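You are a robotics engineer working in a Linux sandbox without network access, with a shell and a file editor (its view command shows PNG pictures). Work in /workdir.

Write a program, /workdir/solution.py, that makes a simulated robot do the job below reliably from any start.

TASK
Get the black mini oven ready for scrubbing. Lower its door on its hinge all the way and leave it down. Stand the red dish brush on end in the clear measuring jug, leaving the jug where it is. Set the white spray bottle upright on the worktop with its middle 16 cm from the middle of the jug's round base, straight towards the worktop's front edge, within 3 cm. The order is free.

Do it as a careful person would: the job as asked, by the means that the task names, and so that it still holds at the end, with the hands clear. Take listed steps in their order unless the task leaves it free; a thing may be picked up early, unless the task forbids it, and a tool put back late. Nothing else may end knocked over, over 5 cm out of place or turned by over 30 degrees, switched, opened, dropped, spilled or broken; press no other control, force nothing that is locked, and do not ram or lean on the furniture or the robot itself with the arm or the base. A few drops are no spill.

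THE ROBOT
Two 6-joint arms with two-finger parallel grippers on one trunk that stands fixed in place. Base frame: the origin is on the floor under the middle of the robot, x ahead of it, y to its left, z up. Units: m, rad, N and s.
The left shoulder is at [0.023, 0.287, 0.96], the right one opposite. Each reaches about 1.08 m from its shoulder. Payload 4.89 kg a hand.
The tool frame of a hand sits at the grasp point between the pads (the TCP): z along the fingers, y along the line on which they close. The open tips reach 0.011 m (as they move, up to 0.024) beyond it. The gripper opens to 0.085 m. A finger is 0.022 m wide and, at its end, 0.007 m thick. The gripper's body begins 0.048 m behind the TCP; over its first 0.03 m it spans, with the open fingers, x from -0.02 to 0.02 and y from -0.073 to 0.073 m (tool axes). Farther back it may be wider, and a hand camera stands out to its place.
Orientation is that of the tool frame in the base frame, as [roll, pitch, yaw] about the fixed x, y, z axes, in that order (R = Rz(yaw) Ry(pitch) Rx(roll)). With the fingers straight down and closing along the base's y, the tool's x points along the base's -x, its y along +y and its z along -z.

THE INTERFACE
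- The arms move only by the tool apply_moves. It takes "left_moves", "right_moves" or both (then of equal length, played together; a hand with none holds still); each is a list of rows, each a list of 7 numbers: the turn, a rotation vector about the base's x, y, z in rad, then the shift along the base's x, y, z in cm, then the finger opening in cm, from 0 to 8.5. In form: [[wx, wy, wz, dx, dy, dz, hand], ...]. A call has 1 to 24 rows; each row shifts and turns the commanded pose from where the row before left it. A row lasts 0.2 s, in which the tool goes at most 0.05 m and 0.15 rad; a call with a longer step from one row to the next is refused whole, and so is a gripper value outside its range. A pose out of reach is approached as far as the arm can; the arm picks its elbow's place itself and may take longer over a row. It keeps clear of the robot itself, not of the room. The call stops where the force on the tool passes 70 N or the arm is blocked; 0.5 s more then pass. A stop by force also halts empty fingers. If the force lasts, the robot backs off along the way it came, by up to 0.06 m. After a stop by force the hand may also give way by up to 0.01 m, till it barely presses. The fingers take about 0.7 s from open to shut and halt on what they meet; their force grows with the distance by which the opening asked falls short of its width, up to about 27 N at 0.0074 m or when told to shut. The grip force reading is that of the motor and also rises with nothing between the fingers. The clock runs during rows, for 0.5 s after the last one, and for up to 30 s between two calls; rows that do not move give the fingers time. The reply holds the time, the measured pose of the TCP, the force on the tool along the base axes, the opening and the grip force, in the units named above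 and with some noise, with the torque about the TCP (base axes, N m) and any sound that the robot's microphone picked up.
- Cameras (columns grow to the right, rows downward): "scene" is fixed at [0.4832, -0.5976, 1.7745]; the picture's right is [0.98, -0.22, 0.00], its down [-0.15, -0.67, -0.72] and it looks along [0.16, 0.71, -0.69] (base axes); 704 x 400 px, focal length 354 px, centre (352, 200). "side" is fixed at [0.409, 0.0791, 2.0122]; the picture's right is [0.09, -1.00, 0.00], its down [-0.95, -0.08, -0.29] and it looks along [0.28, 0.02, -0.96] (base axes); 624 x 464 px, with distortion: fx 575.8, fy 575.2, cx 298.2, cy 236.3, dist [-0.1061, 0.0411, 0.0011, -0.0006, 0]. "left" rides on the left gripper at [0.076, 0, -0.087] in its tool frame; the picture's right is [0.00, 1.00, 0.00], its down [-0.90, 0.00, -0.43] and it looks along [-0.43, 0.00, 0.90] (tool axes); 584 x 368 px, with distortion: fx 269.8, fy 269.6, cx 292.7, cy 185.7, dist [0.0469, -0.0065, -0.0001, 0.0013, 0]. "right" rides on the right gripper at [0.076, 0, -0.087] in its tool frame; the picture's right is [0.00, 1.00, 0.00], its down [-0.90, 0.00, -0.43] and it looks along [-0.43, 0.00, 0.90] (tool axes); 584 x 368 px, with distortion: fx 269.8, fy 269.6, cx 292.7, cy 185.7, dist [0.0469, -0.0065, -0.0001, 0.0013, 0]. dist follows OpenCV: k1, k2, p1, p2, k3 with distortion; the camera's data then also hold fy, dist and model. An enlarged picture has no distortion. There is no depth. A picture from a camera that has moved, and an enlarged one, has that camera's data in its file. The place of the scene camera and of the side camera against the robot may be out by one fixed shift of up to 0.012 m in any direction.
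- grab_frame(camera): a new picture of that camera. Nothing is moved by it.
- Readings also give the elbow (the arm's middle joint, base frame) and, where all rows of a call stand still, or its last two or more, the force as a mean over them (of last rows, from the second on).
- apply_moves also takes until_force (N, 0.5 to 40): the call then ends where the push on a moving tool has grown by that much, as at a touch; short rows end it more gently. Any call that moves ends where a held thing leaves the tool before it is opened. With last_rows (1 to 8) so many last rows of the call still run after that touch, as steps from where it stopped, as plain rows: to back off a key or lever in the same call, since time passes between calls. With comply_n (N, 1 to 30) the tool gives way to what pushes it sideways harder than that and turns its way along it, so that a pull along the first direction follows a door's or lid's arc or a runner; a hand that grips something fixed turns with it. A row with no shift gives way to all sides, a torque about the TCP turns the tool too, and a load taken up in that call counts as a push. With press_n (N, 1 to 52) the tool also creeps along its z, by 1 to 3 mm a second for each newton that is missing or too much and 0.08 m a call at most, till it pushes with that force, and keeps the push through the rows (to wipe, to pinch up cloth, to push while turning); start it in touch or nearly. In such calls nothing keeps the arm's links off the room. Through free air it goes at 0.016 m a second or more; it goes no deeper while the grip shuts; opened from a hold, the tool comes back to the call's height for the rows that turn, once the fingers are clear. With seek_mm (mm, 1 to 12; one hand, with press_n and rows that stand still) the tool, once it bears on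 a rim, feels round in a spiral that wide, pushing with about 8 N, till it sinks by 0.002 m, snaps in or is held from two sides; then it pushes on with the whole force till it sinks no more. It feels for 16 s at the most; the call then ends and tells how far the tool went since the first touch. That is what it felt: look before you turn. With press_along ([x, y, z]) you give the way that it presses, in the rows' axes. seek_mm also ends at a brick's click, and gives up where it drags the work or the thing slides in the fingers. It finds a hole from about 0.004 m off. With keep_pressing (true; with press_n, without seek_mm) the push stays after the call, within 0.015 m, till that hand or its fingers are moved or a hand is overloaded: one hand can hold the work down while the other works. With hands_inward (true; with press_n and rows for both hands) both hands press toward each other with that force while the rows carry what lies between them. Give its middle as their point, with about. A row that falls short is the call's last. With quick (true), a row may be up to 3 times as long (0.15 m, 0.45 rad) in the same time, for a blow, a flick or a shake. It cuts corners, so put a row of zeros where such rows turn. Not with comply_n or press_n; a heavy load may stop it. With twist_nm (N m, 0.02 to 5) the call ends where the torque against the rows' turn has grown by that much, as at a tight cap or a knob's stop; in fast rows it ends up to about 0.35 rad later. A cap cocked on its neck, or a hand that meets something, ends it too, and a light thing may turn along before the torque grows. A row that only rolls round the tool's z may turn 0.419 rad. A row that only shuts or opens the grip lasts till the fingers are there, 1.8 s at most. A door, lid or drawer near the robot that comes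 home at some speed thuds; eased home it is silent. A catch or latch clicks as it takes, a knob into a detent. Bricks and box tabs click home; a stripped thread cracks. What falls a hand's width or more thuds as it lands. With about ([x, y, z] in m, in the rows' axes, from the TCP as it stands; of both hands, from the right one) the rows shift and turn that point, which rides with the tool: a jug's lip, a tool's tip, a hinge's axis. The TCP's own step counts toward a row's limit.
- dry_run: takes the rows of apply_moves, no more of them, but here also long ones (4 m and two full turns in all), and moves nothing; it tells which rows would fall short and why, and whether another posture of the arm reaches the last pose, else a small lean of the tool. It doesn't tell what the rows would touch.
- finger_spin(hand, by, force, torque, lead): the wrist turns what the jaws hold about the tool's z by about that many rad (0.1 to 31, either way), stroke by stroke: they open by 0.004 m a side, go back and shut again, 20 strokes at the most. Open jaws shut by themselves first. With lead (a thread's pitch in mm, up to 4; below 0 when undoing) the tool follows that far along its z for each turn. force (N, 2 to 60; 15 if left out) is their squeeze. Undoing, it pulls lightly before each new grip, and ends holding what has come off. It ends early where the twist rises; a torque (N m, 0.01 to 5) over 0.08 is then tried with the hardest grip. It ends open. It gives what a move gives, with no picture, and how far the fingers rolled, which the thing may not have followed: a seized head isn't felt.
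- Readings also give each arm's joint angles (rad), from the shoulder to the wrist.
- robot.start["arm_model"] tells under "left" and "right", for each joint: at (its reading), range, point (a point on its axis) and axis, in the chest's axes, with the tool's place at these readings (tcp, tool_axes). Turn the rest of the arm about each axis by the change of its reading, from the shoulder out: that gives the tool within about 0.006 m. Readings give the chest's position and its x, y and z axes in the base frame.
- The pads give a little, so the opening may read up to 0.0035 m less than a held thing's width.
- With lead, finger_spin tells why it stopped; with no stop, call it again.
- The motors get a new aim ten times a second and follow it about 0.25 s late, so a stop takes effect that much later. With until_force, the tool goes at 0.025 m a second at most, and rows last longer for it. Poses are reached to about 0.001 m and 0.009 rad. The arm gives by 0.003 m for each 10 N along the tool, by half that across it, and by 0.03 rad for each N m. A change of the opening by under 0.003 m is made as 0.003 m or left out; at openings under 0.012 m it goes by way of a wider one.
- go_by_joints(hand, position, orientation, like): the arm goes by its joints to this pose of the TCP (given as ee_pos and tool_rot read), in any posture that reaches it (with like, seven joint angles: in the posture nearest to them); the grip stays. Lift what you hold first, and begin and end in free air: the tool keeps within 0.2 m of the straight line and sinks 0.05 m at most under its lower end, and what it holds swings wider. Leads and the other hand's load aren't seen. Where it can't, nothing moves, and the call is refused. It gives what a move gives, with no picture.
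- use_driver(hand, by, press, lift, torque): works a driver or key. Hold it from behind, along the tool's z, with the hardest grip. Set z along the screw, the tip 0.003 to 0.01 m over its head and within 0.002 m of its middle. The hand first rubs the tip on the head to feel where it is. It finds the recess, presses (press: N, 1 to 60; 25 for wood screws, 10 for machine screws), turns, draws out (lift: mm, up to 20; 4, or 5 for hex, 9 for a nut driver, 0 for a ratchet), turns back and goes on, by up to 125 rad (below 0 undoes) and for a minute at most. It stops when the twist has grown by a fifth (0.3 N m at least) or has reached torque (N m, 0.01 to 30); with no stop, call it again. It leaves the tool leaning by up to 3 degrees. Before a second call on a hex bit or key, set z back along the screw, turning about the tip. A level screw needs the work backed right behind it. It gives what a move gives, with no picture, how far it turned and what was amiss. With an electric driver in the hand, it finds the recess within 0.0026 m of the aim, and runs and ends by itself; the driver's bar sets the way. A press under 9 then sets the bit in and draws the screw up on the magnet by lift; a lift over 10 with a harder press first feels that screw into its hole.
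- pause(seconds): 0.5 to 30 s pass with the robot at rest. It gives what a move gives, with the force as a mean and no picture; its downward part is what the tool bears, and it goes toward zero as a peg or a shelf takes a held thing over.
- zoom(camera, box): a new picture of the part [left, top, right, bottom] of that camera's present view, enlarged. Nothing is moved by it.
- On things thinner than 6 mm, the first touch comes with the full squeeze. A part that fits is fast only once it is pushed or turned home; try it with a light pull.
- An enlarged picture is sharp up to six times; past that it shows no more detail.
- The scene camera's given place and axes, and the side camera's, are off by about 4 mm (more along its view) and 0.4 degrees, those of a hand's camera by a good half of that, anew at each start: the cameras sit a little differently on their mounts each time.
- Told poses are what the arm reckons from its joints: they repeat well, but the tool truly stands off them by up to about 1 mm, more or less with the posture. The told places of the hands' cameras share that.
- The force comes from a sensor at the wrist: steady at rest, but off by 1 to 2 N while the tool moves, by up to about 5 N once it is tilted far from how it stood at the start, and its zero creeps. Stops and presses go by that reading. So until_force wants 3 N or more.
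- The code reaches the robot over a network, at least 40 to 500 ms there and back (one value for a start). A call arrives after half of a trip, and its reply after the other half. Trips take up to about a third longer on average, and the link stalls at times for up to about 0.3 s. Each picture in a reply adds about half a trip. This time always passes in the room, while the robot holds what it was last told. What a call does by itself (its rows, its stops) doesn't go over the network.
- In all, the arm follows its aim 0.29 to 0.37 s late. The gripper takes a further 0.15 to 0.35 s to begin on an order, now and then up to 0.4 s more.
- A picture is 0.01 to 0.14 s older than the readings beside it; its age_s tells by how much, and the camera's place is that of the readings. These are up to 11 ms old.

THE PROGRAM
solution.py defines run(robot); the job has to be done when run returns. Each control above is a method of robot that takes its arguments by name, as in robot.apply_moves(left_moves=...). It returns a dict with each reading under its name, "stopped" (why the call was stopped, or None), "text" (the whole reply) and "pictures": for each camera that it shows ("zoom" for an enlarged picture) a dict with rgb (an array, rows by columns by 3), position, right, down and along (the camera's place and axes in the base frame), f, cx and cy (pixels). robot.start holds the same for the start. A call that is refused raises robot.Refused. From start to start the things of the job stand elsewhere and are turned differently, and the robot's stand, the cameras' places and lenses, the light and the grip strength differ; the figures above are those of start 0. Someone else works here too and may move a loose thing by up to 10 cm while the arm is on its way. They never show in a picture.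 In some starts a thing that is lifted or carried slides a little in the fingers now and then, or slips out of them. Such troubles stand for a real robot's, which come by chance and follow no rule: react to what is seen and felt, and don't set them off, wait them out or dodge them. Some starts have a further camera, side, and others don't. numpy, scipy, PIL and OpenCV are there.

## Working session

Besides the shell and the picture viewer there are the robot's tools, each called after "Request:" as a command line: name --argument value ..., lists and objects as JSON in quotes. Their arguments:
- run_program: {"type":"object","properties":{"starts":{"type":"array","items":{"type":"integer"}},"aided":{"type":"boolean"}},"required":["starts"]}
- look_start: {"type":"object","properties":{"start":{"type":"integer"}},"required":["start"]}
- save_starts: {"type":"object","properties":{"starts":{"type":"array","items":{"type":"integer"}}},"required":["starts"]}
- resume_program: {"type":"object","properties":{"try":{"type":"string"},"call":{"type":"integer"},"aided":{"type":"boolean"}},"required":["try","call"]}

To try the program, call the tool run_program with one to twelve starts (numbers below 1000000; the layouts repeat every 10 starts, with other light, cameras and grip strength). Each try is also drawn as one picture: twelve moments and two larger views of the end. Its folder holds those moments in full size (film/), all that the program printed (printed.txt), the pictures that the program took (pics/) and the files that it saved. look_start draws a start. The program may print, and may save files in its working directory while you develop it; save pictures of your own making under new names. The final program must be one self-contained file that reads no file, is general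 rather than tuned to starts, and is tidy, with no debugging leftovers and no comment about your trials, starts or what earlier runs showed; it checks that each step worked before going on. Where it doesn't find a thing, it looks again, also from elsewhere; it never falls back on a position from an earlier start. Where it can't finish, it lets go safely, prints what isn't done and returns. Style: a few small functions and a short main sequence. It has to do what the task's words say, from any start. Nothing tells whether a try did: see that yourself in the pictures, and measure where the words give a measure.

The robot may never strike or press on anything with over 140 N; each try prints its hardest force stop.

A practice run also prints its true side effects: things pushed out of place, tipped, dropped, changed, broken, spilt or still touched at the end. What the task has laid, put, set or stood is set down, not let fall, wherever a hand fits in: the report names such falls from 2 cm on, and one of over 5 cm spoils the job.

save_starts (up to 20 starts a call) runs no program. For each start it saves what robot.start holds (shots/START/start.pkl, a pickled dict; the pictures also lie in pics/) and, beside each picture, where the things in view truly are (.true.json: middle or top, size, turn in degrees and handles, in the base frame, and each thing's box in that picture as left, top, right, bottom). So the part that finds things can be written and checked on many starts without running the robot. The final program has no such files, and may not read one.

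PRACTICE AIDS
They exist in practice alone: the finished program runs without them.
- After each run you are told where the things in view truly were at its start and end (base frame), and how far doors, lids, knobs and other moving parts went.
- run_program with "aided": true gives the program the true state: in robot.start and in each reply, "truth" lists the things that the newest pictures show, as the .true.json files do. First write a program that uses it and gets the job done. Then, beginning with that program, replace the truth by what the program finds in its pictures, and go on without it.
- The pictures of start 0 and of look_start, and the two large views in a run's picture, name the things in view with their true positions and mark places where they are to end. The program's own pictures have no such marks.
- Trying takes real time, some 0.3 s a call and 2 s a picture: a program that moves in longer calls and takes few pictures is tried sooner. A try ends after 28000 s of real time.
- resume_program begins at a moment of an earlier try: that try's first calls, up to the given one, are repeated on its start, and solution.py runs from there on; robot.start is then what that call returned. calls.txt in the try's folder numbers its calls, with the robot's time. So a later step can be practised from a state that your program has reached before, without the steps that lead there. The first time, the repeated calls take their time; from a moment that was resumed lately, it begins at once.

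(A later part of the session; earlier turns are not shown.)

View /workdir/tmp/scene_a.png

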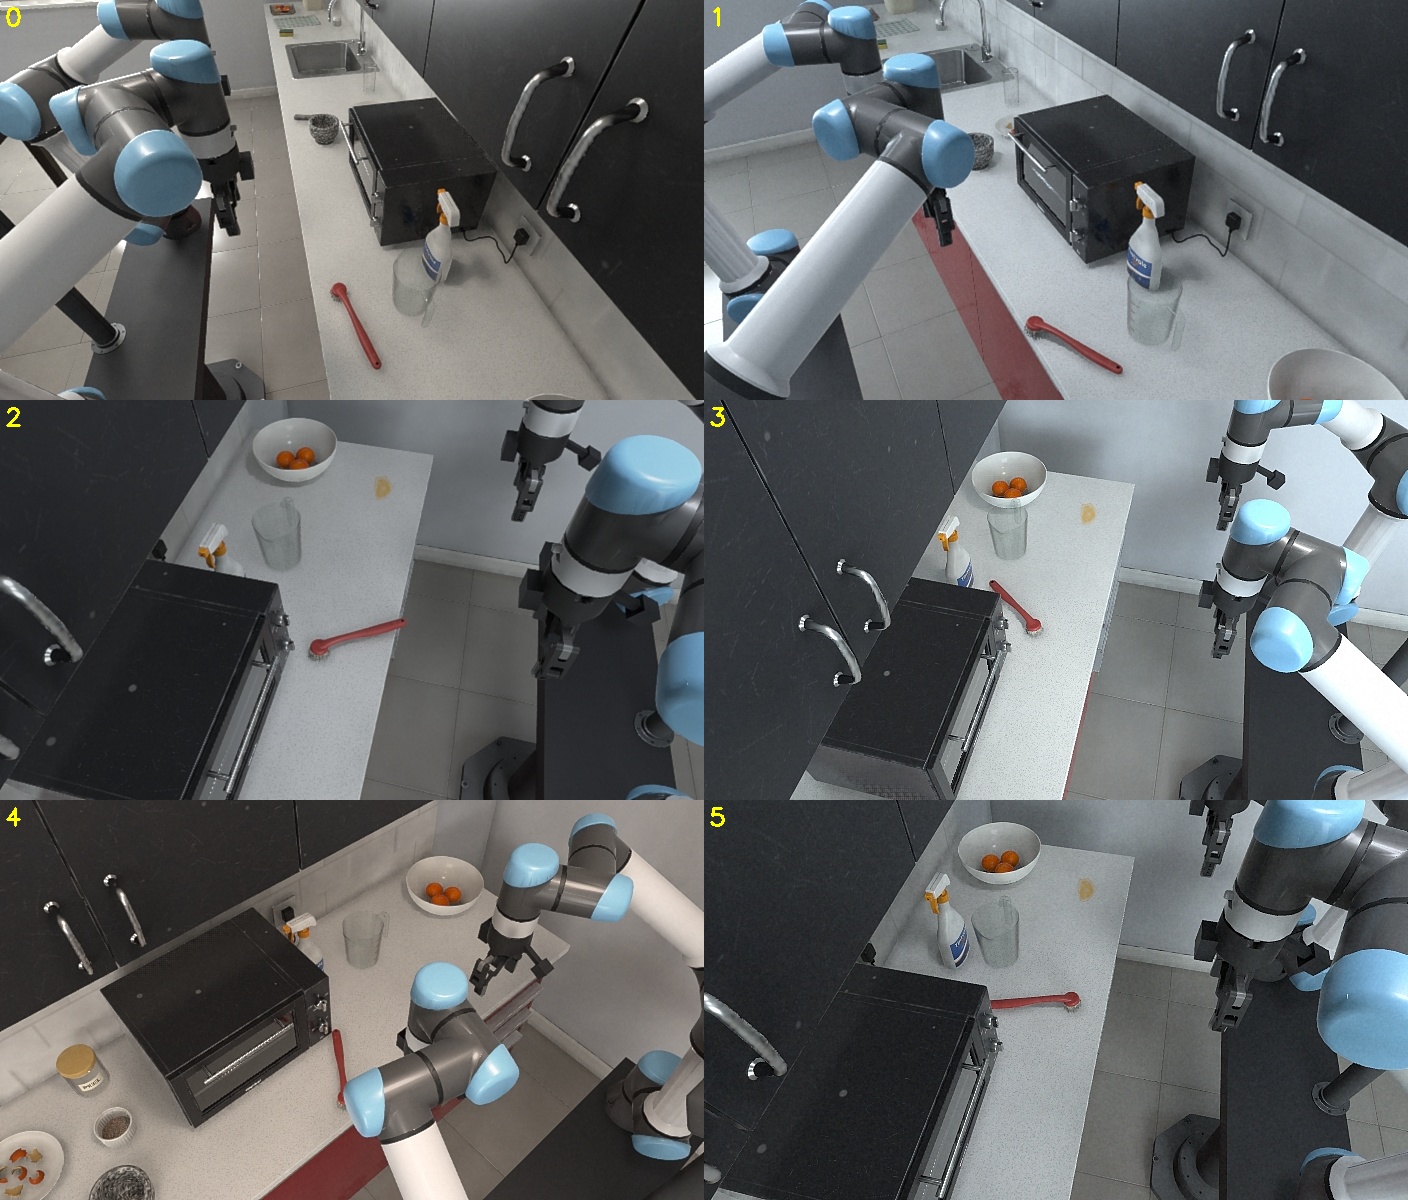

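View /workdir/tmp/side_a.png

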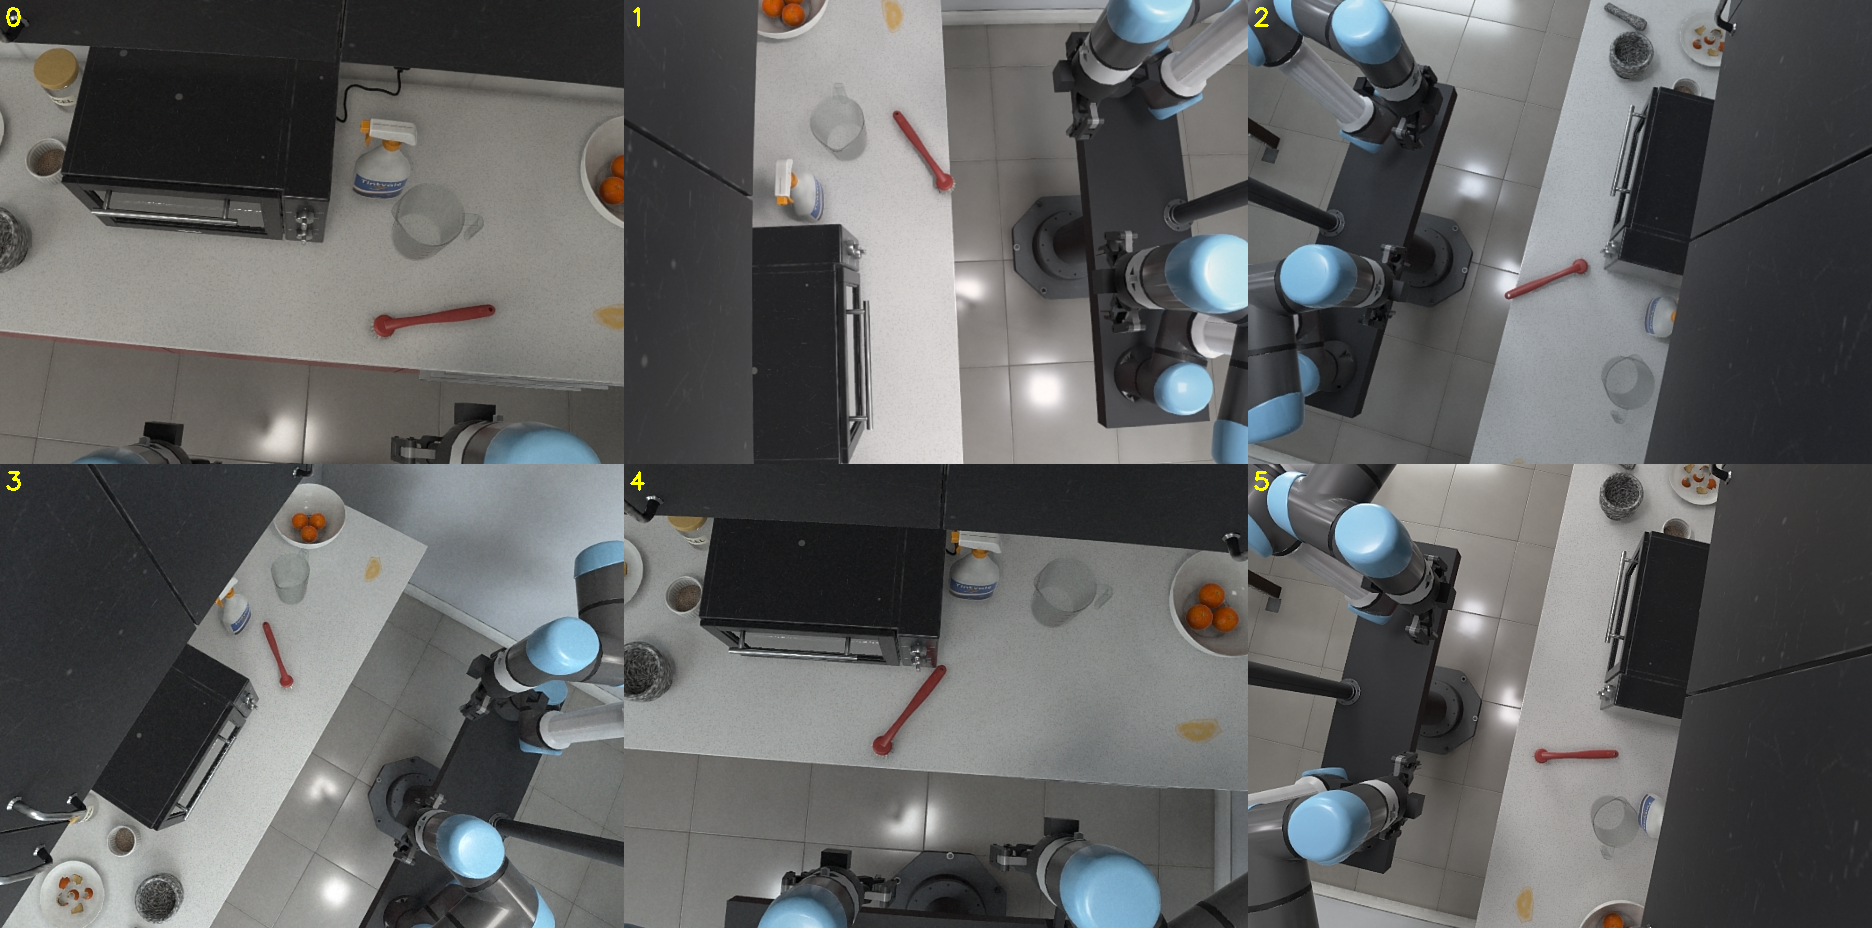

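View /workdir/tmp/side_b.png

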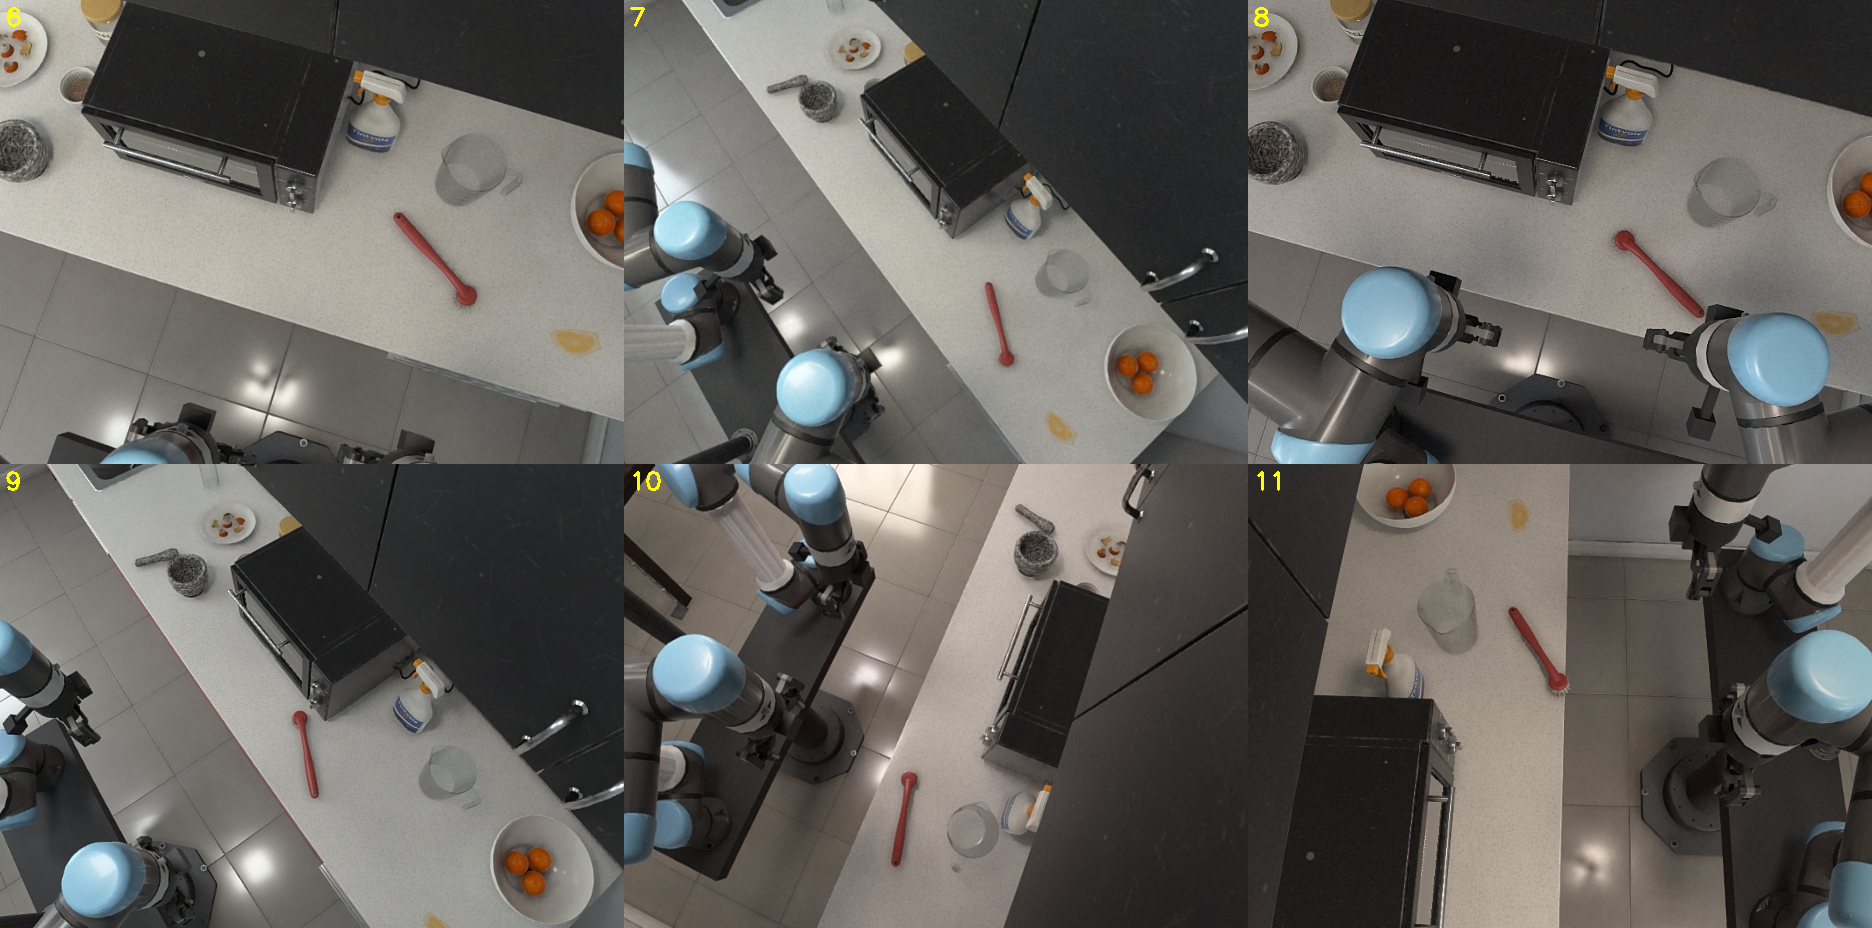

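```bash
cd /workdir; cat > tmp/lib.py <<'E'
import pickle,json,glob,numpy as np,cv2
def load(s):
    d=pickle.load(open(f'/workdir/shots/{s}/start.pkl','rb'))
    th={}
    for f in glob.glob(f'/workdir/shots/{s}/pics/*.true.json'):
        for t in json.load(open(f))['things']: th[t['name']]=t
    return d,th
def K(c): return np.array([[c['f'],0,c['cx']],[0,c.get('fy',c['f']),c['cy']],[0,0,1.]])
def Rm(c): return np.array([c['right'],c['down'],c['along']],float)
def proj(c,P):
    P=np.atleast_2d(np.array(P,float)); q=(P-np.array(c['position']))@Rm(c).T
    return cv2.projectPoints(q,np.zeros(3),np.zeros(3),K(c),np.array(c.get('dist',[0]*5),float))[0].reshape(-1,2)
def ray(c,uv):
    n=cv2.undistortPoints(np.array(uv,float).reshape(-1,1,2),K(c),np.array(c.get('dist',[0]*5),float)).reshape(-1,2)
    r=np.c_[n,np.ones(len(n))]@Rm(c); return r/np.linalg.norm(r,axis=1)[:,None]
def onz(c,uv,z):
    r=ray(c,uv); p=np.array(c['position']); return p+r*((z-p[2])/r[:,2])[:,None]
def onx(c,uv,x):
    r=ray(c,uv); p=np.array(c['position']); return p+r*((x-p[0])/r[:,0])[:,None]
def tri(obs):
    A=np.zeros((3,3));b=np.zeros(3)
    for p,r in obs:
        M=np.eye(3)-np.outer(r,r);A+=M;b+=M@p
    X=np.linalg.solve(A,b); return X,[round(float(np.linalg.norm(np.cross(X-p,r))),4) for p,r in obs]
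def loadpic(path):
    c=json.load(open(path.replace('.png','.json'))); c['rgb']=cv2.imread(path)[:,:,::-1].copy(); return c
E
cd tmp; python3 -c "
from lib import *
np.set_printoptions(precision=3,suppress=True)
def cam(s,n):
    d,th=load(s); c=dict(d['pictures'][n]); pv=np.array(th['mini oven door']['pivot']); pv[2]=0; c['position']=c['position']-pv; return c
def ob(s,n,uv):
    c=cam(s,n); return c['position'],ray(c,[uv])[0]
# worktop edge
print('edge',onz(cam(0,'side'),[(0,331),(418,369)],.91), onz(cam(3,'side'),[(427,546-464),(345,504-464)],.91))
print('wall',onz(cam(0,'side'),[(450,88)],.91))
# cupboard bottom corner at door gap
print(tri([ob(0,'side',(340,62)),ob(1,'side',(751-624,195)),ob(2,'side',(1690-1248,241)),ob(3,'side',(196,624-464)),ob(4,'side',(942-624,528-464)),ob(5,'side',(1687-1248,695-464))]))
# handles
print('h1 low',tri([ob(0,'scene',(527,162)),ob(1,'scene',(1234-704,116)),ob(3,'scene',(855-704,680-400))]))
print('h1 low',tri([ob(0,'scene',(527,162)),ob(1,'scene',(1234-704,116))]))
print('h2 low',tri([ob(0,'scene',(574,213)),ob(1,'scene',(1278-704,139))]))
print('h1 up',tri([ob(0,'scene',(569,66)),ob(1,'scene',(1250-704,36))]))
print('h2 up',tri([ob(0,'scene',(640,109)),ob(1,'scene',(1300-704,56))]))
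print('oven top',tri([ob(0,'side',(330,198)),ob(1,'side',(841-624,225)),ob(4,'side',(940-624,638-464))]))
print('oven top',tri([ob(0,'side',(62,177)),ob(4,'side',(700-624,620-464)),ob(3,'side',(148,826-464))]))
print('oven top back', onz(cam(1,'scene'),[(1195-704,158),(1107-704,96),(1083-704,184),(1017-704,118)],1.19))
print('bowl',onz(cam(3,'side'),[(309,516-464),(275,512-464),(344,518-464)],1.0))
"

```

```text
edge [[-0.233  0.402  0.91 ]
 [-0.232 -0.41   0.91 ]] [[-0.227 -1.013  0.91 ]
 [ 0.114 -1.017  0.91 ]]
wall [[ 0.377 -0.466  0.91 ]]
(array([ 0.049, -0.211,  1.477]), [0.009, 0.0038, 0.0073, 0.0059, 0.0079, 0.0021])
h1 low (array([ 0.454, -0.081,  1.083]), [0.0524, 0.1402, 0.1813])
h1 low (array([ 0.061, -0.56 ,  1.491]), [0.0024, 0.0024])
h2 low (array([ 0.054, -0.659,  1.498]), [0.0025, 0.0025])
h1 up (array([ 0.02 , -0.6  ,  1.639]), [0.0004, 0.0004])
h2 up (array([ 0.067, -0.65 ,  1.618]), [0.0019, 0.0019])
oven top (array([-0.013, -0.22 ,  1.196]), [0.0075, 0.0017, 0.0086])
oven top (array([0.014, 0.221, 1.143]), [0.0099, 0.0078, 0.0114])
oven top back [[ 0.286 -0.256  1.19 ]
 [ 0.287  0.16   1.19 ]
 [-0.02  -0.23   1.19 ]
 [-0.017  0.15   1.19 ]]
bowl [[ 0.169 -0.839  1.   ]
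 [ 0.277 -0.795  1.   ]
 [ 0.063 -0.893  1.   ]]
```

```bash
cd /workdir; cat > tmp/motion.py <<'E'
import numpy as np, cv2, time
from scipy.spatial.transform import Rotation as Rot

class Arm:
    def __init__(s, robot, side):
        s.robot, s.side = robot, side
        s.note(robot.start); s.gap = 8.5
    def note(s, r):
        s.r = r
        s.p = np.array(r[s.side + '_ee_pos']); s.R = Rot.from_euler('xyz', r[s.side + '_tool_rot'])
        s.q = np.array(r[s.side + '_joint angles'])
        return r
    def rows(s, rows, **kw):
        for i in range(0, len(rows), 24):
            r = s.note(s.robot.apply_moves(**{s.side + '_moves': [list(map(float, x)) for x in rows[i:i+24]]}, **kw))
            if r['stopped']:
                print('stopped', r['stopped']); break
        return r
    def move(s, p=None, R=None, gap=None, step=0.04, **kw):
        p = s.p if p is None else np.array(p); R = s.R if R is None else R
        if gap is not None: s.gap = gap
        d = p - s.p; w = (R * s.R.inv()).as_rotvec()
        n = int(max(1, np.ceil(np.linalg.norm(d) / step), np.ceil(np.linalg.norm(w) / 0.14)))
        return s.rows([[*(w / n), *(d * 100 / n), s.gap]] * n, **kw)

def tool(yaw, pitch, roll=0):
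    """pitch: deg from straight down toward heading yaw"""
    return Rot.from_euler('z', yaw, degrees=True) * Rot.from_euler('y', 180 - pitch, degrees=True) * Rot.from_euler('z', roll, degrees=True)
E
cat tmp/motion.py > solution.py; cat >> solution.py <<'E'

def run(robot):
    R = Arm(robot, 'right'); L = Arm(robot, 'left')
    print(robot.start.keys()); print(robot.start.get('truth'))
    r = R.move([0.45, -0.12, 1.25], tool(0, 20))
    print(r['text']); print(r['pictures'].keys())
    robot.grab_frame(camera='right')
    r = R.move([0.58, -0.1, 1.2], tool(0, 45))
    r = robot.grab_frame(camera='right'); print(r['text'])
    r = robot.zoom(camera='right', box=[150, 60, 450, 300]); print(r['text']); print({k: v for k, v in r['pictures']['zoom'].items() if k != 'rgb'}, r['pictures']['zoom']['rgb'].shape)
    r = R.move([0.45, -0.12, 1.3], tool(0, 0))
    r = robot.zoom(camera='scene', box=[380, 180, 480, 330]); print(r['text']); print({k: v for k, v in r['pictures']['zoom'].items() if k != 'rgb'}, r['pictures']['zoom']['rgb'].shape)
    r = robot.zoom(camera='scene', box=[310, 270, 400, 380])
    r = robot.zoom(camera='scene', box=[320, 90, 420, 250])
    r = robot.zoom(camera='side', box=[340, 100, 500, 270])
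    r = L.move([0.5, 0.3, 1.2], tool(0, 45))
    robot.grab_frame(camera='left')
    r = robot.dry_run(right_moves=[[0,0,0,60,0,0,8.5]]); print(r)
E
```

```text
(no output)
```

Request:
run_program --starts '[0]' --aided true

```text
start 0: the program ran to its end; ended at 10 s after 13 calls; force stops 0; side effects: oven door was not taken as far as it goes; picture: runs/002_start0/film.png
truly, at the start (base frame, m): mini oven door middle [0.727, 0.309, 1.053], turned to -0.0 degrees (shut 0.0, open 88.0); dish brush middle [0.591, -0.17, 0.93], turned 104.0 degrees; jug top [0.757, -0.135, 0.914], turned -90.0 degrees; spray bottle middle [0.859, -0.047, 1.045], turned -90.0 degrees; mini oven temperature dial middle [0.713, 0.089, 1.102], turned to 0.0 degrees (shut 0.0, open 270.0)
truly, at the end (base frame, m): mini oven door middle [0.727, 0.309, 1.053], turned to -0.0 degrees (shut 0.0, open 88.0); dish brush middle [0.591, -0.17, 0.93], turned 104.0 degrees; jug top [0.757, -0.135, 0.914], turned -90.0 degrees; spray bottle middle [0.859, -0.047, 1.045], turned -90.0 degrees; mini oven temperature dial middle [0.713, 0.089, 1.102], turned to 0.0 degrees (shut 0.0, open 270.0); mini oven timer dial middle [0.713, 0.089, 1.004], turned to 0.0 degrees (shut 0.0, open 270.0); measuring jug middle [0.757, -0.15, 0.982], turned -90.0 degrees
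truly, parts that move: mini oven door turns from 0 (shut) to 88 (open) degrees: -0 at the start, -0 to -0 on the way, -0 at the end; mini oven temperature dial turns from 0 (shut) to 270 (open) degrees: 0 at the start, 0 to 0 on the way, 0 at the end; mini oven timer dial turns from 0 (shut) to 270 (open) degrees: 0 at the start, 0 to 0 on the way, 0 at the end; spray bottle trigger turns from 0 (shut) to 20 (open) degrees: -0 at the start, -0 to -0 on the way, -0 at the end
 [0.456, -0.173, 0.0, 1.567, 1.709, 1.721, 0.431]
right_elbow: [-0.0092, -0.4461, 1.379]
right joints allow a turn about the tool's z of: [2.618, -3.491]
chest position: [0.0001, 0.0, 0.9599]
chest axes: [[1.0, 0.0, -0.0001], [0.0, 1.0, 0.0], [0.0001, 0.0, 1.0]]
dict_keys([])
taken
1.56 times; it has an f, cx and cy of its own
{'position': array([ 0.4647, -0.0989,  1.2066]), 'right': array([ 0.0021,  1.    , -0.0034]), 'down': array([0.3346, 0.0025, 0.9423]), 'along': array([ 0.9423, -0.0031, -0.3346]), 'f': 421.9, 'cx': 281.4, 'cy': 194.7, 'age_s': 0.04} (372, 584, 3)
2.67 times; it has an f, cx and cy of its own
{'position': array([ 0.4832, -0.5976,  1.7745]), 'right': array([ 0.9759, -0.2184,  0.    ]), 'down': array([-0.1507, -0.6733, -0.7238]), 'along': array([ 0.1581,  0.7064, -0.69  ]), 'f': 943.6, 'cx': 144.0, 'cy': 53.3, 'age_s': 0.113} (400, 704, 3)
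{'stopped': None, 'text': 'right hand would fall short: row 1 (row 1: joint 3 at its end (1 is at the shoulder); short by 0.368 m and 0.0 rad; no clear posture reaches the last pose from here)', 'right hand would fall short': 'row 1 (row 1: joint 3 at its end (1 is at the shoulder); short by 0.368 m and 0.0 rad; no clear posture reaches the last pose from here)', 'truth': [{'name': 'mini oven door', 'centre': [0.727, 0.309, 1.053], 'handles': [[0.683, 0.313, 1.148]], 'moves': 'turns', 'axis': [0.0, -1.0, 0.0], 'pivot': [0.727, 0.27, 0.932], 'now': -0.0, 'shut_open': [0.0, 88.0]}, {'name': 'dish brush', 'centre': [0.591, -0.17, 0.93], 'size': [0.25, 0.05, 0.039], 'yaw': 104.0, 'tilt': 0, 'foot_top_z': [0.91, 0.949], 'handles': [[0.607, -0.233, 0.923]]}, {'name': 'jug', 'top': [0.757, -0.135, 0.914], 'size': [0.072, 0.072], 'yaw': -90.0}, {'name': 'spray bottle', 'centre': [0.859, -0.047, 1.045], 'size': [0.111, 0.058, 0.27], 'yaw': -90.0, 'tilt': 0, 'foot_top_z': [0.91, 1.18]}, {'name': 'mini oven temperature dial', 'centre': [0.713, 0.089, 1.102], 'handles': [[0.714, 0.089, 1.102]], 'moves': 'turns', 'axis': [1.0, 0.0, 0.0], 'pivot': [0.723, 0.089, 1.102], 'now': 0.0, 'shut_open': [0.0, 270.0]}, {'name': 'mini oven timer dial', 'centre': [0.713, 0.089, 1.004], 'handles': [[0.714, 0.089, 1.004]], 'moves': 'turns', 'axis': [1.0, 0.0, 0.0], 'pivot': [0.723, 0.089, 1.004], 'now': 0.0, 'shut_open': [0.0, 270.0]}, {'name': 'measuring jug', 'centre': [0.757, -0.15, 0.982], 'size': [0.173, 0.12, 0.145], 'yaw': -90.0, 'tilt': 0, 'foot_top_z': [0.91, 1.055], 'handles': [[0.757, -0.23, 0.99]]}], 'pictures': {}}
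```

```bash
cd /workdir; ls runs/002_start0 runs/002_start0/pics runs/002_start0/film; cat runs/002_start0/calls.txt | cut -c1-200; grep -n -v "^{" runs/002_start0/printed.txt | cut -c1-200 | sed -n 1,30p; cd runs/002_start0/pics; python3 -c "
import cv2,glob,numpy as np
fs=sorted(glob.glob('*.png')); print([(f,cv2.imread(f).shape) for f in fs])
"
```

```text
runs/002_start0:
calls.txt
film
film.png
pics
printed.txt
solution.py

runs/002_start0/film:
00_0s.png
01_0s.png
02_0s.png
03_6s.png
04_6s.png
05_6s.png
06_6s.png
07_6s.png
08_6s.png
09_10s.png
10_10s.png
11_10s.png

runs/002_start0/pics:
000_left.json
000_left.png
000_right.json
000_right.png
000_scene.json
000_scene.png
000_side.json
000_side.png
002_right.json
002_right.png
004_right.json
004_right.png
005_zoom.json
005_zoom.png
008_zoom.json
008_zoom.png
009_zoom.json
009_zoom.png
010_zoom.json
010_zoom.png
011_zoom.json
011_zoom.png
013_left.json
013_left.png
1 1.5 s apply_moves
2 1.7 s grab_frame
3 3.6 s apply_moves
4 3.7 s grab_frame
5 4.0 s zoom
6 6.2 s apply_moves
7 6.3 s zoom
8 6.6 s zoom
9 6.8 s zoom
10 7.1 s zoom
11 9.3 s apply_moves
12 9.5 s grab_frame
13 9.8 s dry_run
1:dict_keys(['stopped', 'text', 'clock', 'left_ee_pos', 'left_tool_rot', 'left_ft_force', 'left_wrist_torque', 'left_finger_gap', 'left_gripper_force', 'left_joint angles', 'left_elbow', 'right_ee_pos
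2:[{'name': 'mini oven door', 'centre': [0.727, 0.309, 1.053], 'handles': [[0.683, 0.313, 1.148]], 'moves': 'turns', 'axis': [0.0, -1.0, 0.0], 'pivot': [0.727, 0.27, 0.932], 'now': -0.0, 'shut_open': 
3:clock: 1.5
4:left_ee_pos: [0.328, 0.2069, 1.3137]
5:left_tool_rot: [-3.141, 0.0, 3.14]
6:left_ft_force: [0.3, -0.1, 0.1]
7:left_wrist_torque: [0.01, 0.04, 0.02]
8:left_finger_gap: 0.0851
9:left_gripper_force: 0.0
10:left_joint angles: [0.271, -0.305, 0.0, 1.368, 1.065, 1.571, 0.269]
11:left_elbow: [-0.065, 0.4472, 1.3651]
12:right_ee_pos: [0.4498, -0.1202, 1.2503]
13:right_tool_rot: [-3.142, 0.345, -3.142]
14:right_ft_force: [-0.9, -1.2, -1.1]
15:right_wrist_torque: [0.14, -0.13, 0.05]
16:right_finger_gap: 0.0851
17:right_gripper_force: 0.0
18:right_joint angles: [0.456, -0.173, 0.0, 1.567, 1.709, 1.721, 0.431]
19:right_elbow: [-0.0092, -0.4461, 1.379]
20:right joints allow a turn about the tool's z of: [2.618, -3.491]
21:chest position: [0.0001, 0.0, 0.9599]
22:chest axes: [[1.0, 0.0, -0.0001], [0.0, 1.0, 0.0], [0.0001, 0.0, 1.0]]
23:dict_keys([])
24:taken
25:1.56 times; it has an f, cx and cy of its own
27:2.67 times; it has an f, cx and cy of its own
[('000_left.png', (368, 584, 3)), ('000_right.png', (368, 584, 3)), ('000_scene.png', (400, 704, 3)), ('000_side.png', (464, 624, 3)), ('002_right.png', (368, 584, 3)), ('004_right.png', (368, 584, 3)), ('005_zoom.png', (372, 584, 3)), ('008_zoom.png', (400, 704, 3)), ('009_zoom.png', (400, 704, 3)), ('010_zoom.png', (400, 704, 3)), ('011_zoom.png', (458, 624, 3)), ('013_left.png', (368, 584, 3))]
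```

```bash
cd /workdir; cat > tmp/sheet.py <<'E'
import sys,cv2,numpy as np,os
def sheet(ims,cols,name,labels=None,scale=1.0):
    h=max(i.shape[0] for i in ims); w=max(i.shape[1] for i in ims); out=[]
    for k,i in enumerate(ims):
        c=np.zeros((h,w,3),np.uint8); c[:i.shape[0],:i.shape[1]]=i if i.ndim==3 else i[:,:,None]
        if labels: cv2.putText(c,labels[k],(5,20),0,0.55,(0,255,255),2)
        out.append(c)
    while len(out)%cols: out.append(out[0]*0)
    S=np.vstack([np.hstack(out[i:i+cols]) for i in range(0,len(out),cols)])
    if scale!=1: S=cv2.resize(S,None,fx=scale,fy=scale,interpolation=cv2.INTER_AREA)
    cv2.imwrite(name,S)
if __name__=='__main__':
    name,cols,scale=sys.argv[1],int(sys.argv[2]),float(sys.argv[3]); fs=sys.argv[4:]
    sheet([cv2.imread(f) for f in fs],cols,name,[f.replace('runs/','').replace('/pics','')[-28:-4] for f in fs],scale)
E
P=runs/002_start0/pics; python3 tmp/sheet.py tmp/s.png 3 0.9 $P/002_right.png $P/004_right.png $P/005_zoom.png $P/008_zoom.png $P/009_zoom.png $P/010_zoom.png $P/011_zoom.png $P/013_left.png
```

```text
(no output)
```

View /workdir/tmp/s.png

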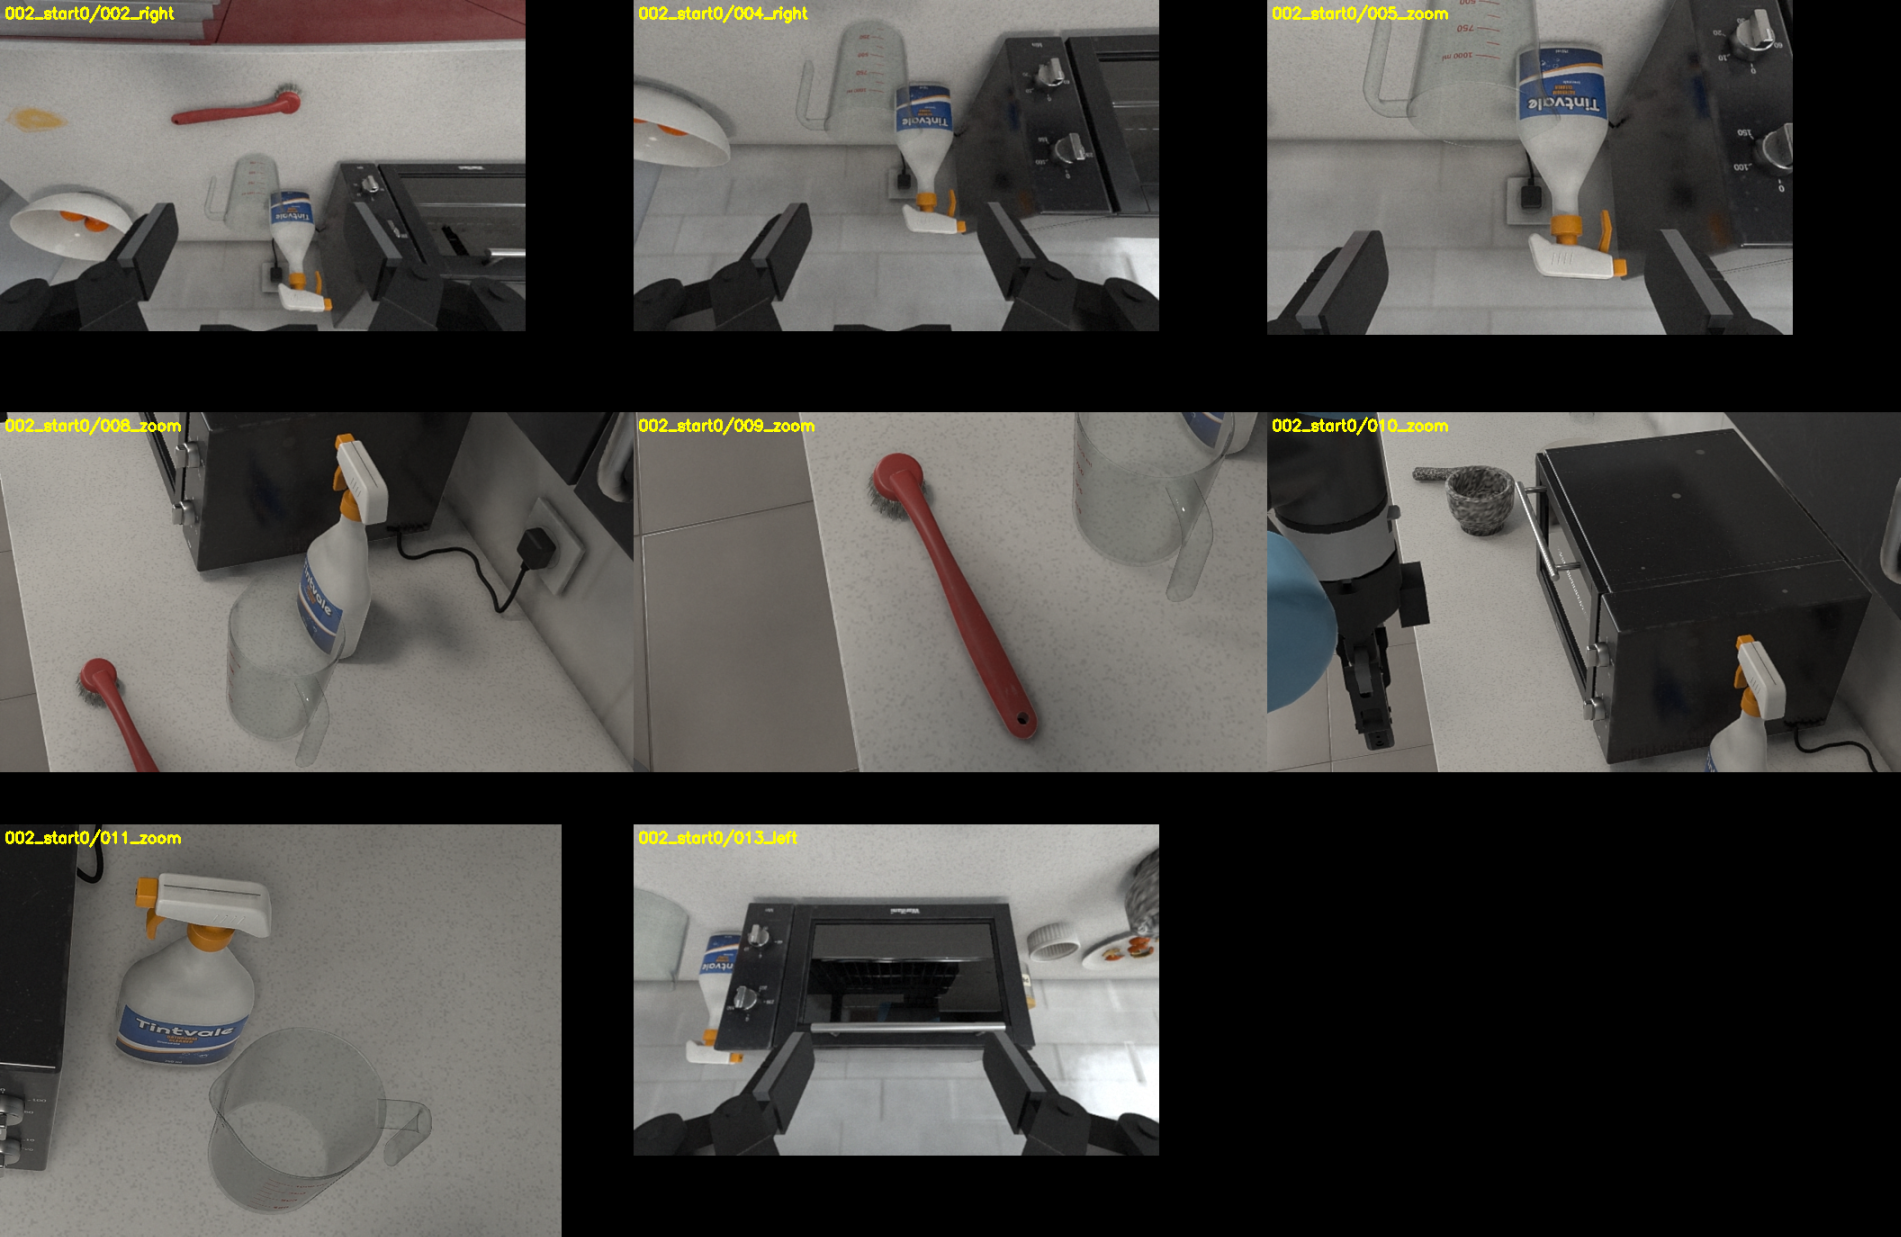

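```bash
cd /workdir/tmp; cat >> lib.py <<'E'
def ortho(c,o,ea,eb,ra,rb,res=0.0005,grid=0.02):
    a=np.arange(ra[0],ra[1],res); b=np.arange(rb[1],rb[0],-res)
    A,B=np.meshgrid(a,b); P=np.array(o)+A[...,None]*np.array(ea)+B[...,None]*np.array(eb)
    uv=proj(c,P.reshape(-1,3)).reshape(*A.shape,2).astype(np.float32)
    im=cv2.remap(np.ascontiguousarray(c['rgb'][:,:,::-1]),uv[...,0],uv[...,1],cv2.INTER_CUBIC)
    if grid:
        ov=im.copy()
        for v in np.arange(np.ceil(ra[0]/grid)*grid,ra[1],grid):
            x=int((v-ra[0])/res); cv2.line(ov,(x,0),(x,len(b)),(0,255,0),1); cv2.putText(im,'%d'%round(v*100),(x,len(b)-4),0,0.35,(0,255,255),1)
        for v in np.arange(np.ceil(rb[0]/grid)*grid,rb[1],grid):
            y=int((rb[1]-v)/res); cv2.line(ov,(0,y),(len(a),y),(0,255,0),1); cv2.putText(im,'%d'%round(v*100),(0,y),0,0.35,(0,255,255),1)
        im=cv2.addWeighted(im,0.8,ov,0.2,0)
    return im
E
python3 -c "
from lib import *
from sheet import sheet
P='/workdir/runs/002_start0/pics/'
a=ortho(loadpic(P+'005_zoom.png'),[0.859,-0.047,0.91],[0,1,0],[0,0,1],(-0.1,0.1),(-0.02,0.29))
b=ortho(loadpic(P+'004_right.png'),[0.757,-0.135,0.91],[0,1,0],[0,0,1],(-0.12,0.09),(-0.06,0.25))
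u=np.array([np.cos(np.radians(104)),np.sin(np.radians(104)),0])
c=ortho(loadpic(P+'009_zoom.png'),[0.591,-0.17,0.93],[u[1],-u[0],0],u,(-0.06,0.06),(-0.15,0.16))
d=ortho(loadpic(P+'013_left.png'),[0.683,0.27,0.91],[0,0,1],[0,1,0],(0.15,0.3),(-0.1,0.21))
cv2.imwrite('s.png',np.hstack([x[:620] for x in (a,b,c,d)]))
c=loadpic(P+'013_left.png'); print(onx(c,[((811-633.6)/.9,(1028-824.4)/.9),((1005-633.6)/.9,(1026-824.4)/.9)],0.683))
print(onx(c,[((749-633.6)/.9,(903-824.4)/.9),((1007-633.6)/.9,(903-824.4)/.9),((716-633.6)/.9,(1049-824.4)/.9),((1036-633.6)/.9,(1049-824.4)/.9),((795-633.6)/.9,(905-824.4)/.9)],0.72))
"
```

```text
[[0.683      0.19345406 1.14981363]
 [0.683      0.43295407 1.14692844]]
[[0.72       0.05468694 0.93346077]
 [0.72       0.48190782 0.93270082]
 [0.72       0.05901129 1.17000192]
 [0.72       0.48513198 1.17005398]
 [0.72       0.13001071 0.93617479]]
```

View /workdir/tmp/s.png

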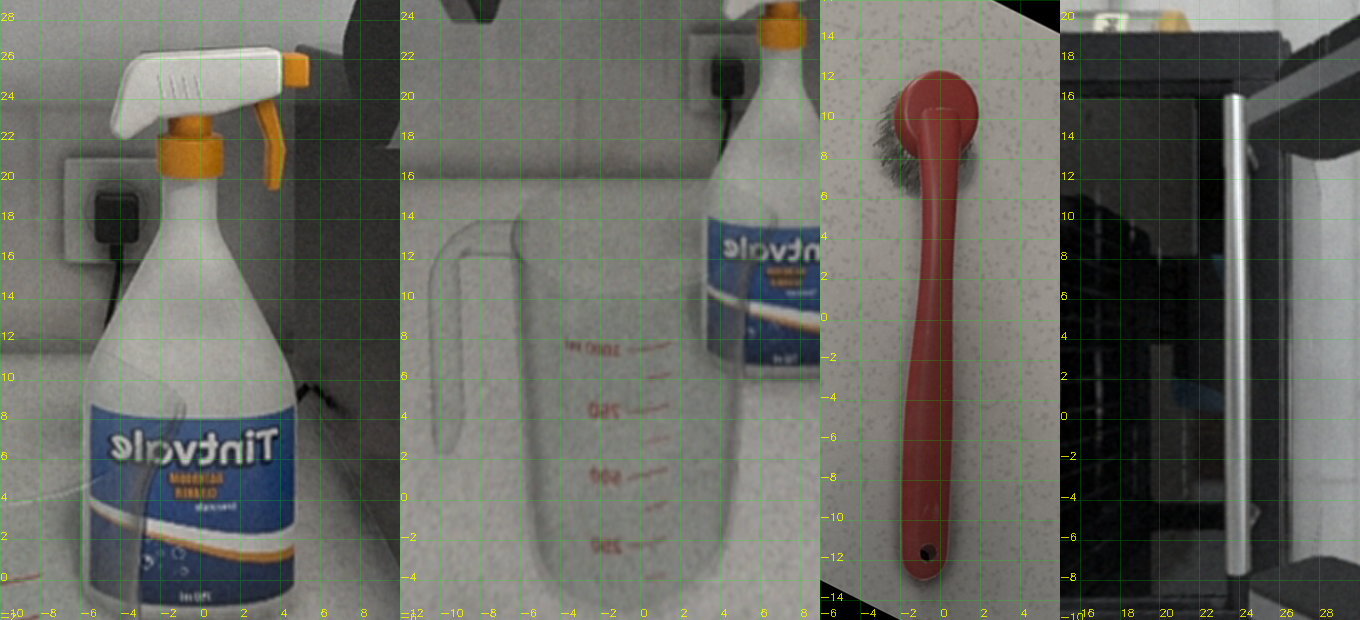

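```bash
cd /workdir; cat tmp/motion.py > solution.py; cat >> solution.py <<'E'

def T(r, n):
    return [t for t in r['truth'] if t['name'] == n][0]
def run(robot):
    np.set_printoptions(precision=3, suppress=True)
    L = Arm(robot, 'left'); R = Arm(robot, 'right')
    d = T(robot.start, 'mini oven door'); pv = np.array(d['pivot']); h = np.array(d['handles'][0]); pv[1] = h[1]
    def bar(th): return pv + Rot.from_euler('y', -th, degrees=True).apply(h - pv)
    def ang():
        r = robot.grab_frame(camera='side'); return T(r, 'mini oven door')['now']
    Rg = tool(0, 45, 90)
    L.move(h - 0.08 * Rg.apply([0, 0, 1]), Rg, gap=4.0)
    robot.zoom(camera='scene', box=[270, 60, 400, 200])
    L.move(h, step=0.02)
    r = L.move(gap=0.0); r = L.move(); print('gap', r['left_finger_gap'], r['left_gripper_force'], r['left_ft_force'])
    robot.zoom(camera='scene', box=[270, 60, 400, 200])
    for th in (3, 6, 10, 15, 20, 25, 30):
        r = L.move(bar(th), step=0.01); print(th, r['left_ft_force'], r['left_wrist_torque'], r['left_finger_gap'])
    print(ang())
    L.move(gap=3.5); robot.pause(seconds=2); print('released', ang())
    L.move(gap=0.0); L.move()
    for th in (35, 40, 45, 50, 55):
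        r = L.move(bar(th), step=0.01); print(th, r['left_ft_force'], r['left_wrist_torque'], r['left_finger_gap'])
    print(ang()); robot.zoom(camera='scene', box=[230, 60, 400, 240])
    L.move(gap=3.0); robot.pause(seconds=2); print('released', ang())
    L.move(L.p - 0.06 * Rg.apply([0, 0, 1]), step=0.01); print('away', ang())
    L.move(L.p + [0, 0, 0.12], tool(0, 0, 90), gap=0)
    def inner(th): return pv + Rot.from_euler('y', -th, degrees=True).apply([0.007, 0, 0.22]) + [0, 0, 0.024]
    L.move(inner(40)); print(ang())
    for th in (50, 60, 70, 75, 80, 83, 86, 89, 92, 95):
        r = L.move(inner(th), step=0.01); print(th, L.p, r['left_ft_force'], ang())
        if r['left_ft_force'][2] > 20: break
    robot.zoom(camera='scene', box=[230, 100, 400, 260])
    L.move(L.p + [0, 0, 0.12]); robot.pause(seconds=3); print(ang())
    robot.zoom(camera='scene', box=[230, 100, 400, 260])
    robot.zoom(camera='scene', box=[170, 120, 290, 250])
E
```

```text
(no output)
```

Request:
run_program --starts '[0]' --aided true

```text
start 0: the program ran to its end; ended at 59 s after 54 calls; force stops 0; side effects: none; picture: runs/003_start0/film.png
truly, at the start (base frame, m): mini oven door middle [0.727, 0.309, 1.053], turned to -0.0 degrees (shut 0.0, open 88.0); dish brush middle [0.591, -0.17, 0.93], turned 104.0 degrees; jug top [0.757, -0.135, 0.914], turned -90.0 degrees; spray bottle middle [0.859, -0.047, 1.045], turned -90.0 degrees; mini oven temperature dial middle [0.713, 0.089, 1.102], turned to 0.0 degrees (shut 0.0, open 270.0)
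truly, at the end (base frame, m): mini oven door middle [0.607, 0.309, 0.948], turned to 82.7 degrees (shut 0.0, open 88.0); dish brush middle [0.591, -0.17, 0.93], turned 104.0 degrees; jug top [0.757, -0.135, 0.914], turned -90.0 degrees; spray bottle middle [0.859, -0.047, 1.045], turned -90.0 degrees; right red kitchen unit worktop top [0.808, 0.273, 0.91], turned -90.0 degrees; mini oven temperature dial middle [0.713, 0.089, 1.102], turned to 0.0 degrees (shut 0.0, open 270.0); mini oven timer dial middle [0.713, 0.089, 1.004], turned to 0.0 degrees (shut 0.0, open 270.0); mortar middle [0.66, 0.69, 0.955], turned -90.0 degrees
truly, parts that move: mini oven door turns from 0 (shut) to 88 (open) degrees: -0 at the start, -0 to 82.7 on the way, 82.7 at the end; mini oven temperature dial turns from 0 (shut) to 270 (open) degrees: 0 at the start, 0 to 0 on the way, 0 at the end; mini oven timer dial turns from 0 (shut) to 270 (open) degrees: 0 at the start, 0 to 0 on the way, 0 at the end; spray bottle trigger turns from 0 (shut) to 20 (open) degrees: -0 at the start, -0 to -0 on the way, -0 at the end
gap 0.0115 27.0 [-1.7, 0.6, -1.2]
3 [3.1, -0.3, -0.8] [-0.05, -0.22, -0.17] 0.0112
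6 [1.9, -1.6, -0.8] [-0.02, -0.18, -0.1] 0.0112
10 [1.9, -3.3, -1.1] [-0.01, -0.24, -0.14] 0.0112
15 [1.9, -3.7, -0.6] [0.02, -0.25, -0.09] 0.0112
20 [0.6, -4.3, -0.1] [-0.01, -0.3, -0.1] 0.0115
25 [-0.7, -4.7, 1.0] [0.04, -0.28, -0.05] 0.0115
30 [-1.4, -3.7, 0.8] [0.02, -0.2, -0.1] 0.0112
29.8
released 31.2
35 [-2.0, -1.4, 1.4] [0.12, -0.23, -0.11] 0.0112
40 [-1.9, -2.0, 0.6] [-0.03, -0.27, -0.08] 0.0112
45 [1.0, -0.9, -0.9] [-0.05, -0.29, -0.11] 0.0112
50 [0.4, -1.9, -0.2] [-0.08, -0.16, -0.1] 0.0112
55 [6.2, -3.5, 3.1] [0.05, -1.62, 0.05] 0.0112
53.8
released 52.0
away 82.7
82.7
50 [0.563 0.313 1.103] [0.0, -0.1, 0.4] 82.7
60 [0.54  0.313 1.072] [0.2, 0.1, 0.5] 82.7
70 [0.522 0.314 1.038] [0.4, 0.0, 0.6] 82.7
75 [0.516 0.312 1.02 ] [0.1, -0.2, 0.4] 82.7
80 [0.512 0.313 1.002] [-0.1, 0.4, 0.5] 82.7
83 [0.51  0.313 0.99 ] [1.4, -0.7, 2.4] 82.7
86 [0.509 0.313 0.99 ] [1.4, -1.2, 28.1] 82.7
82.7
```

```bash
cd /workdir; P=runs/003_start0/pics; python3 tmp/sheet.py tmp/s.png 2 0.9 $P/*zoom.png
```

```text
(no output)
```

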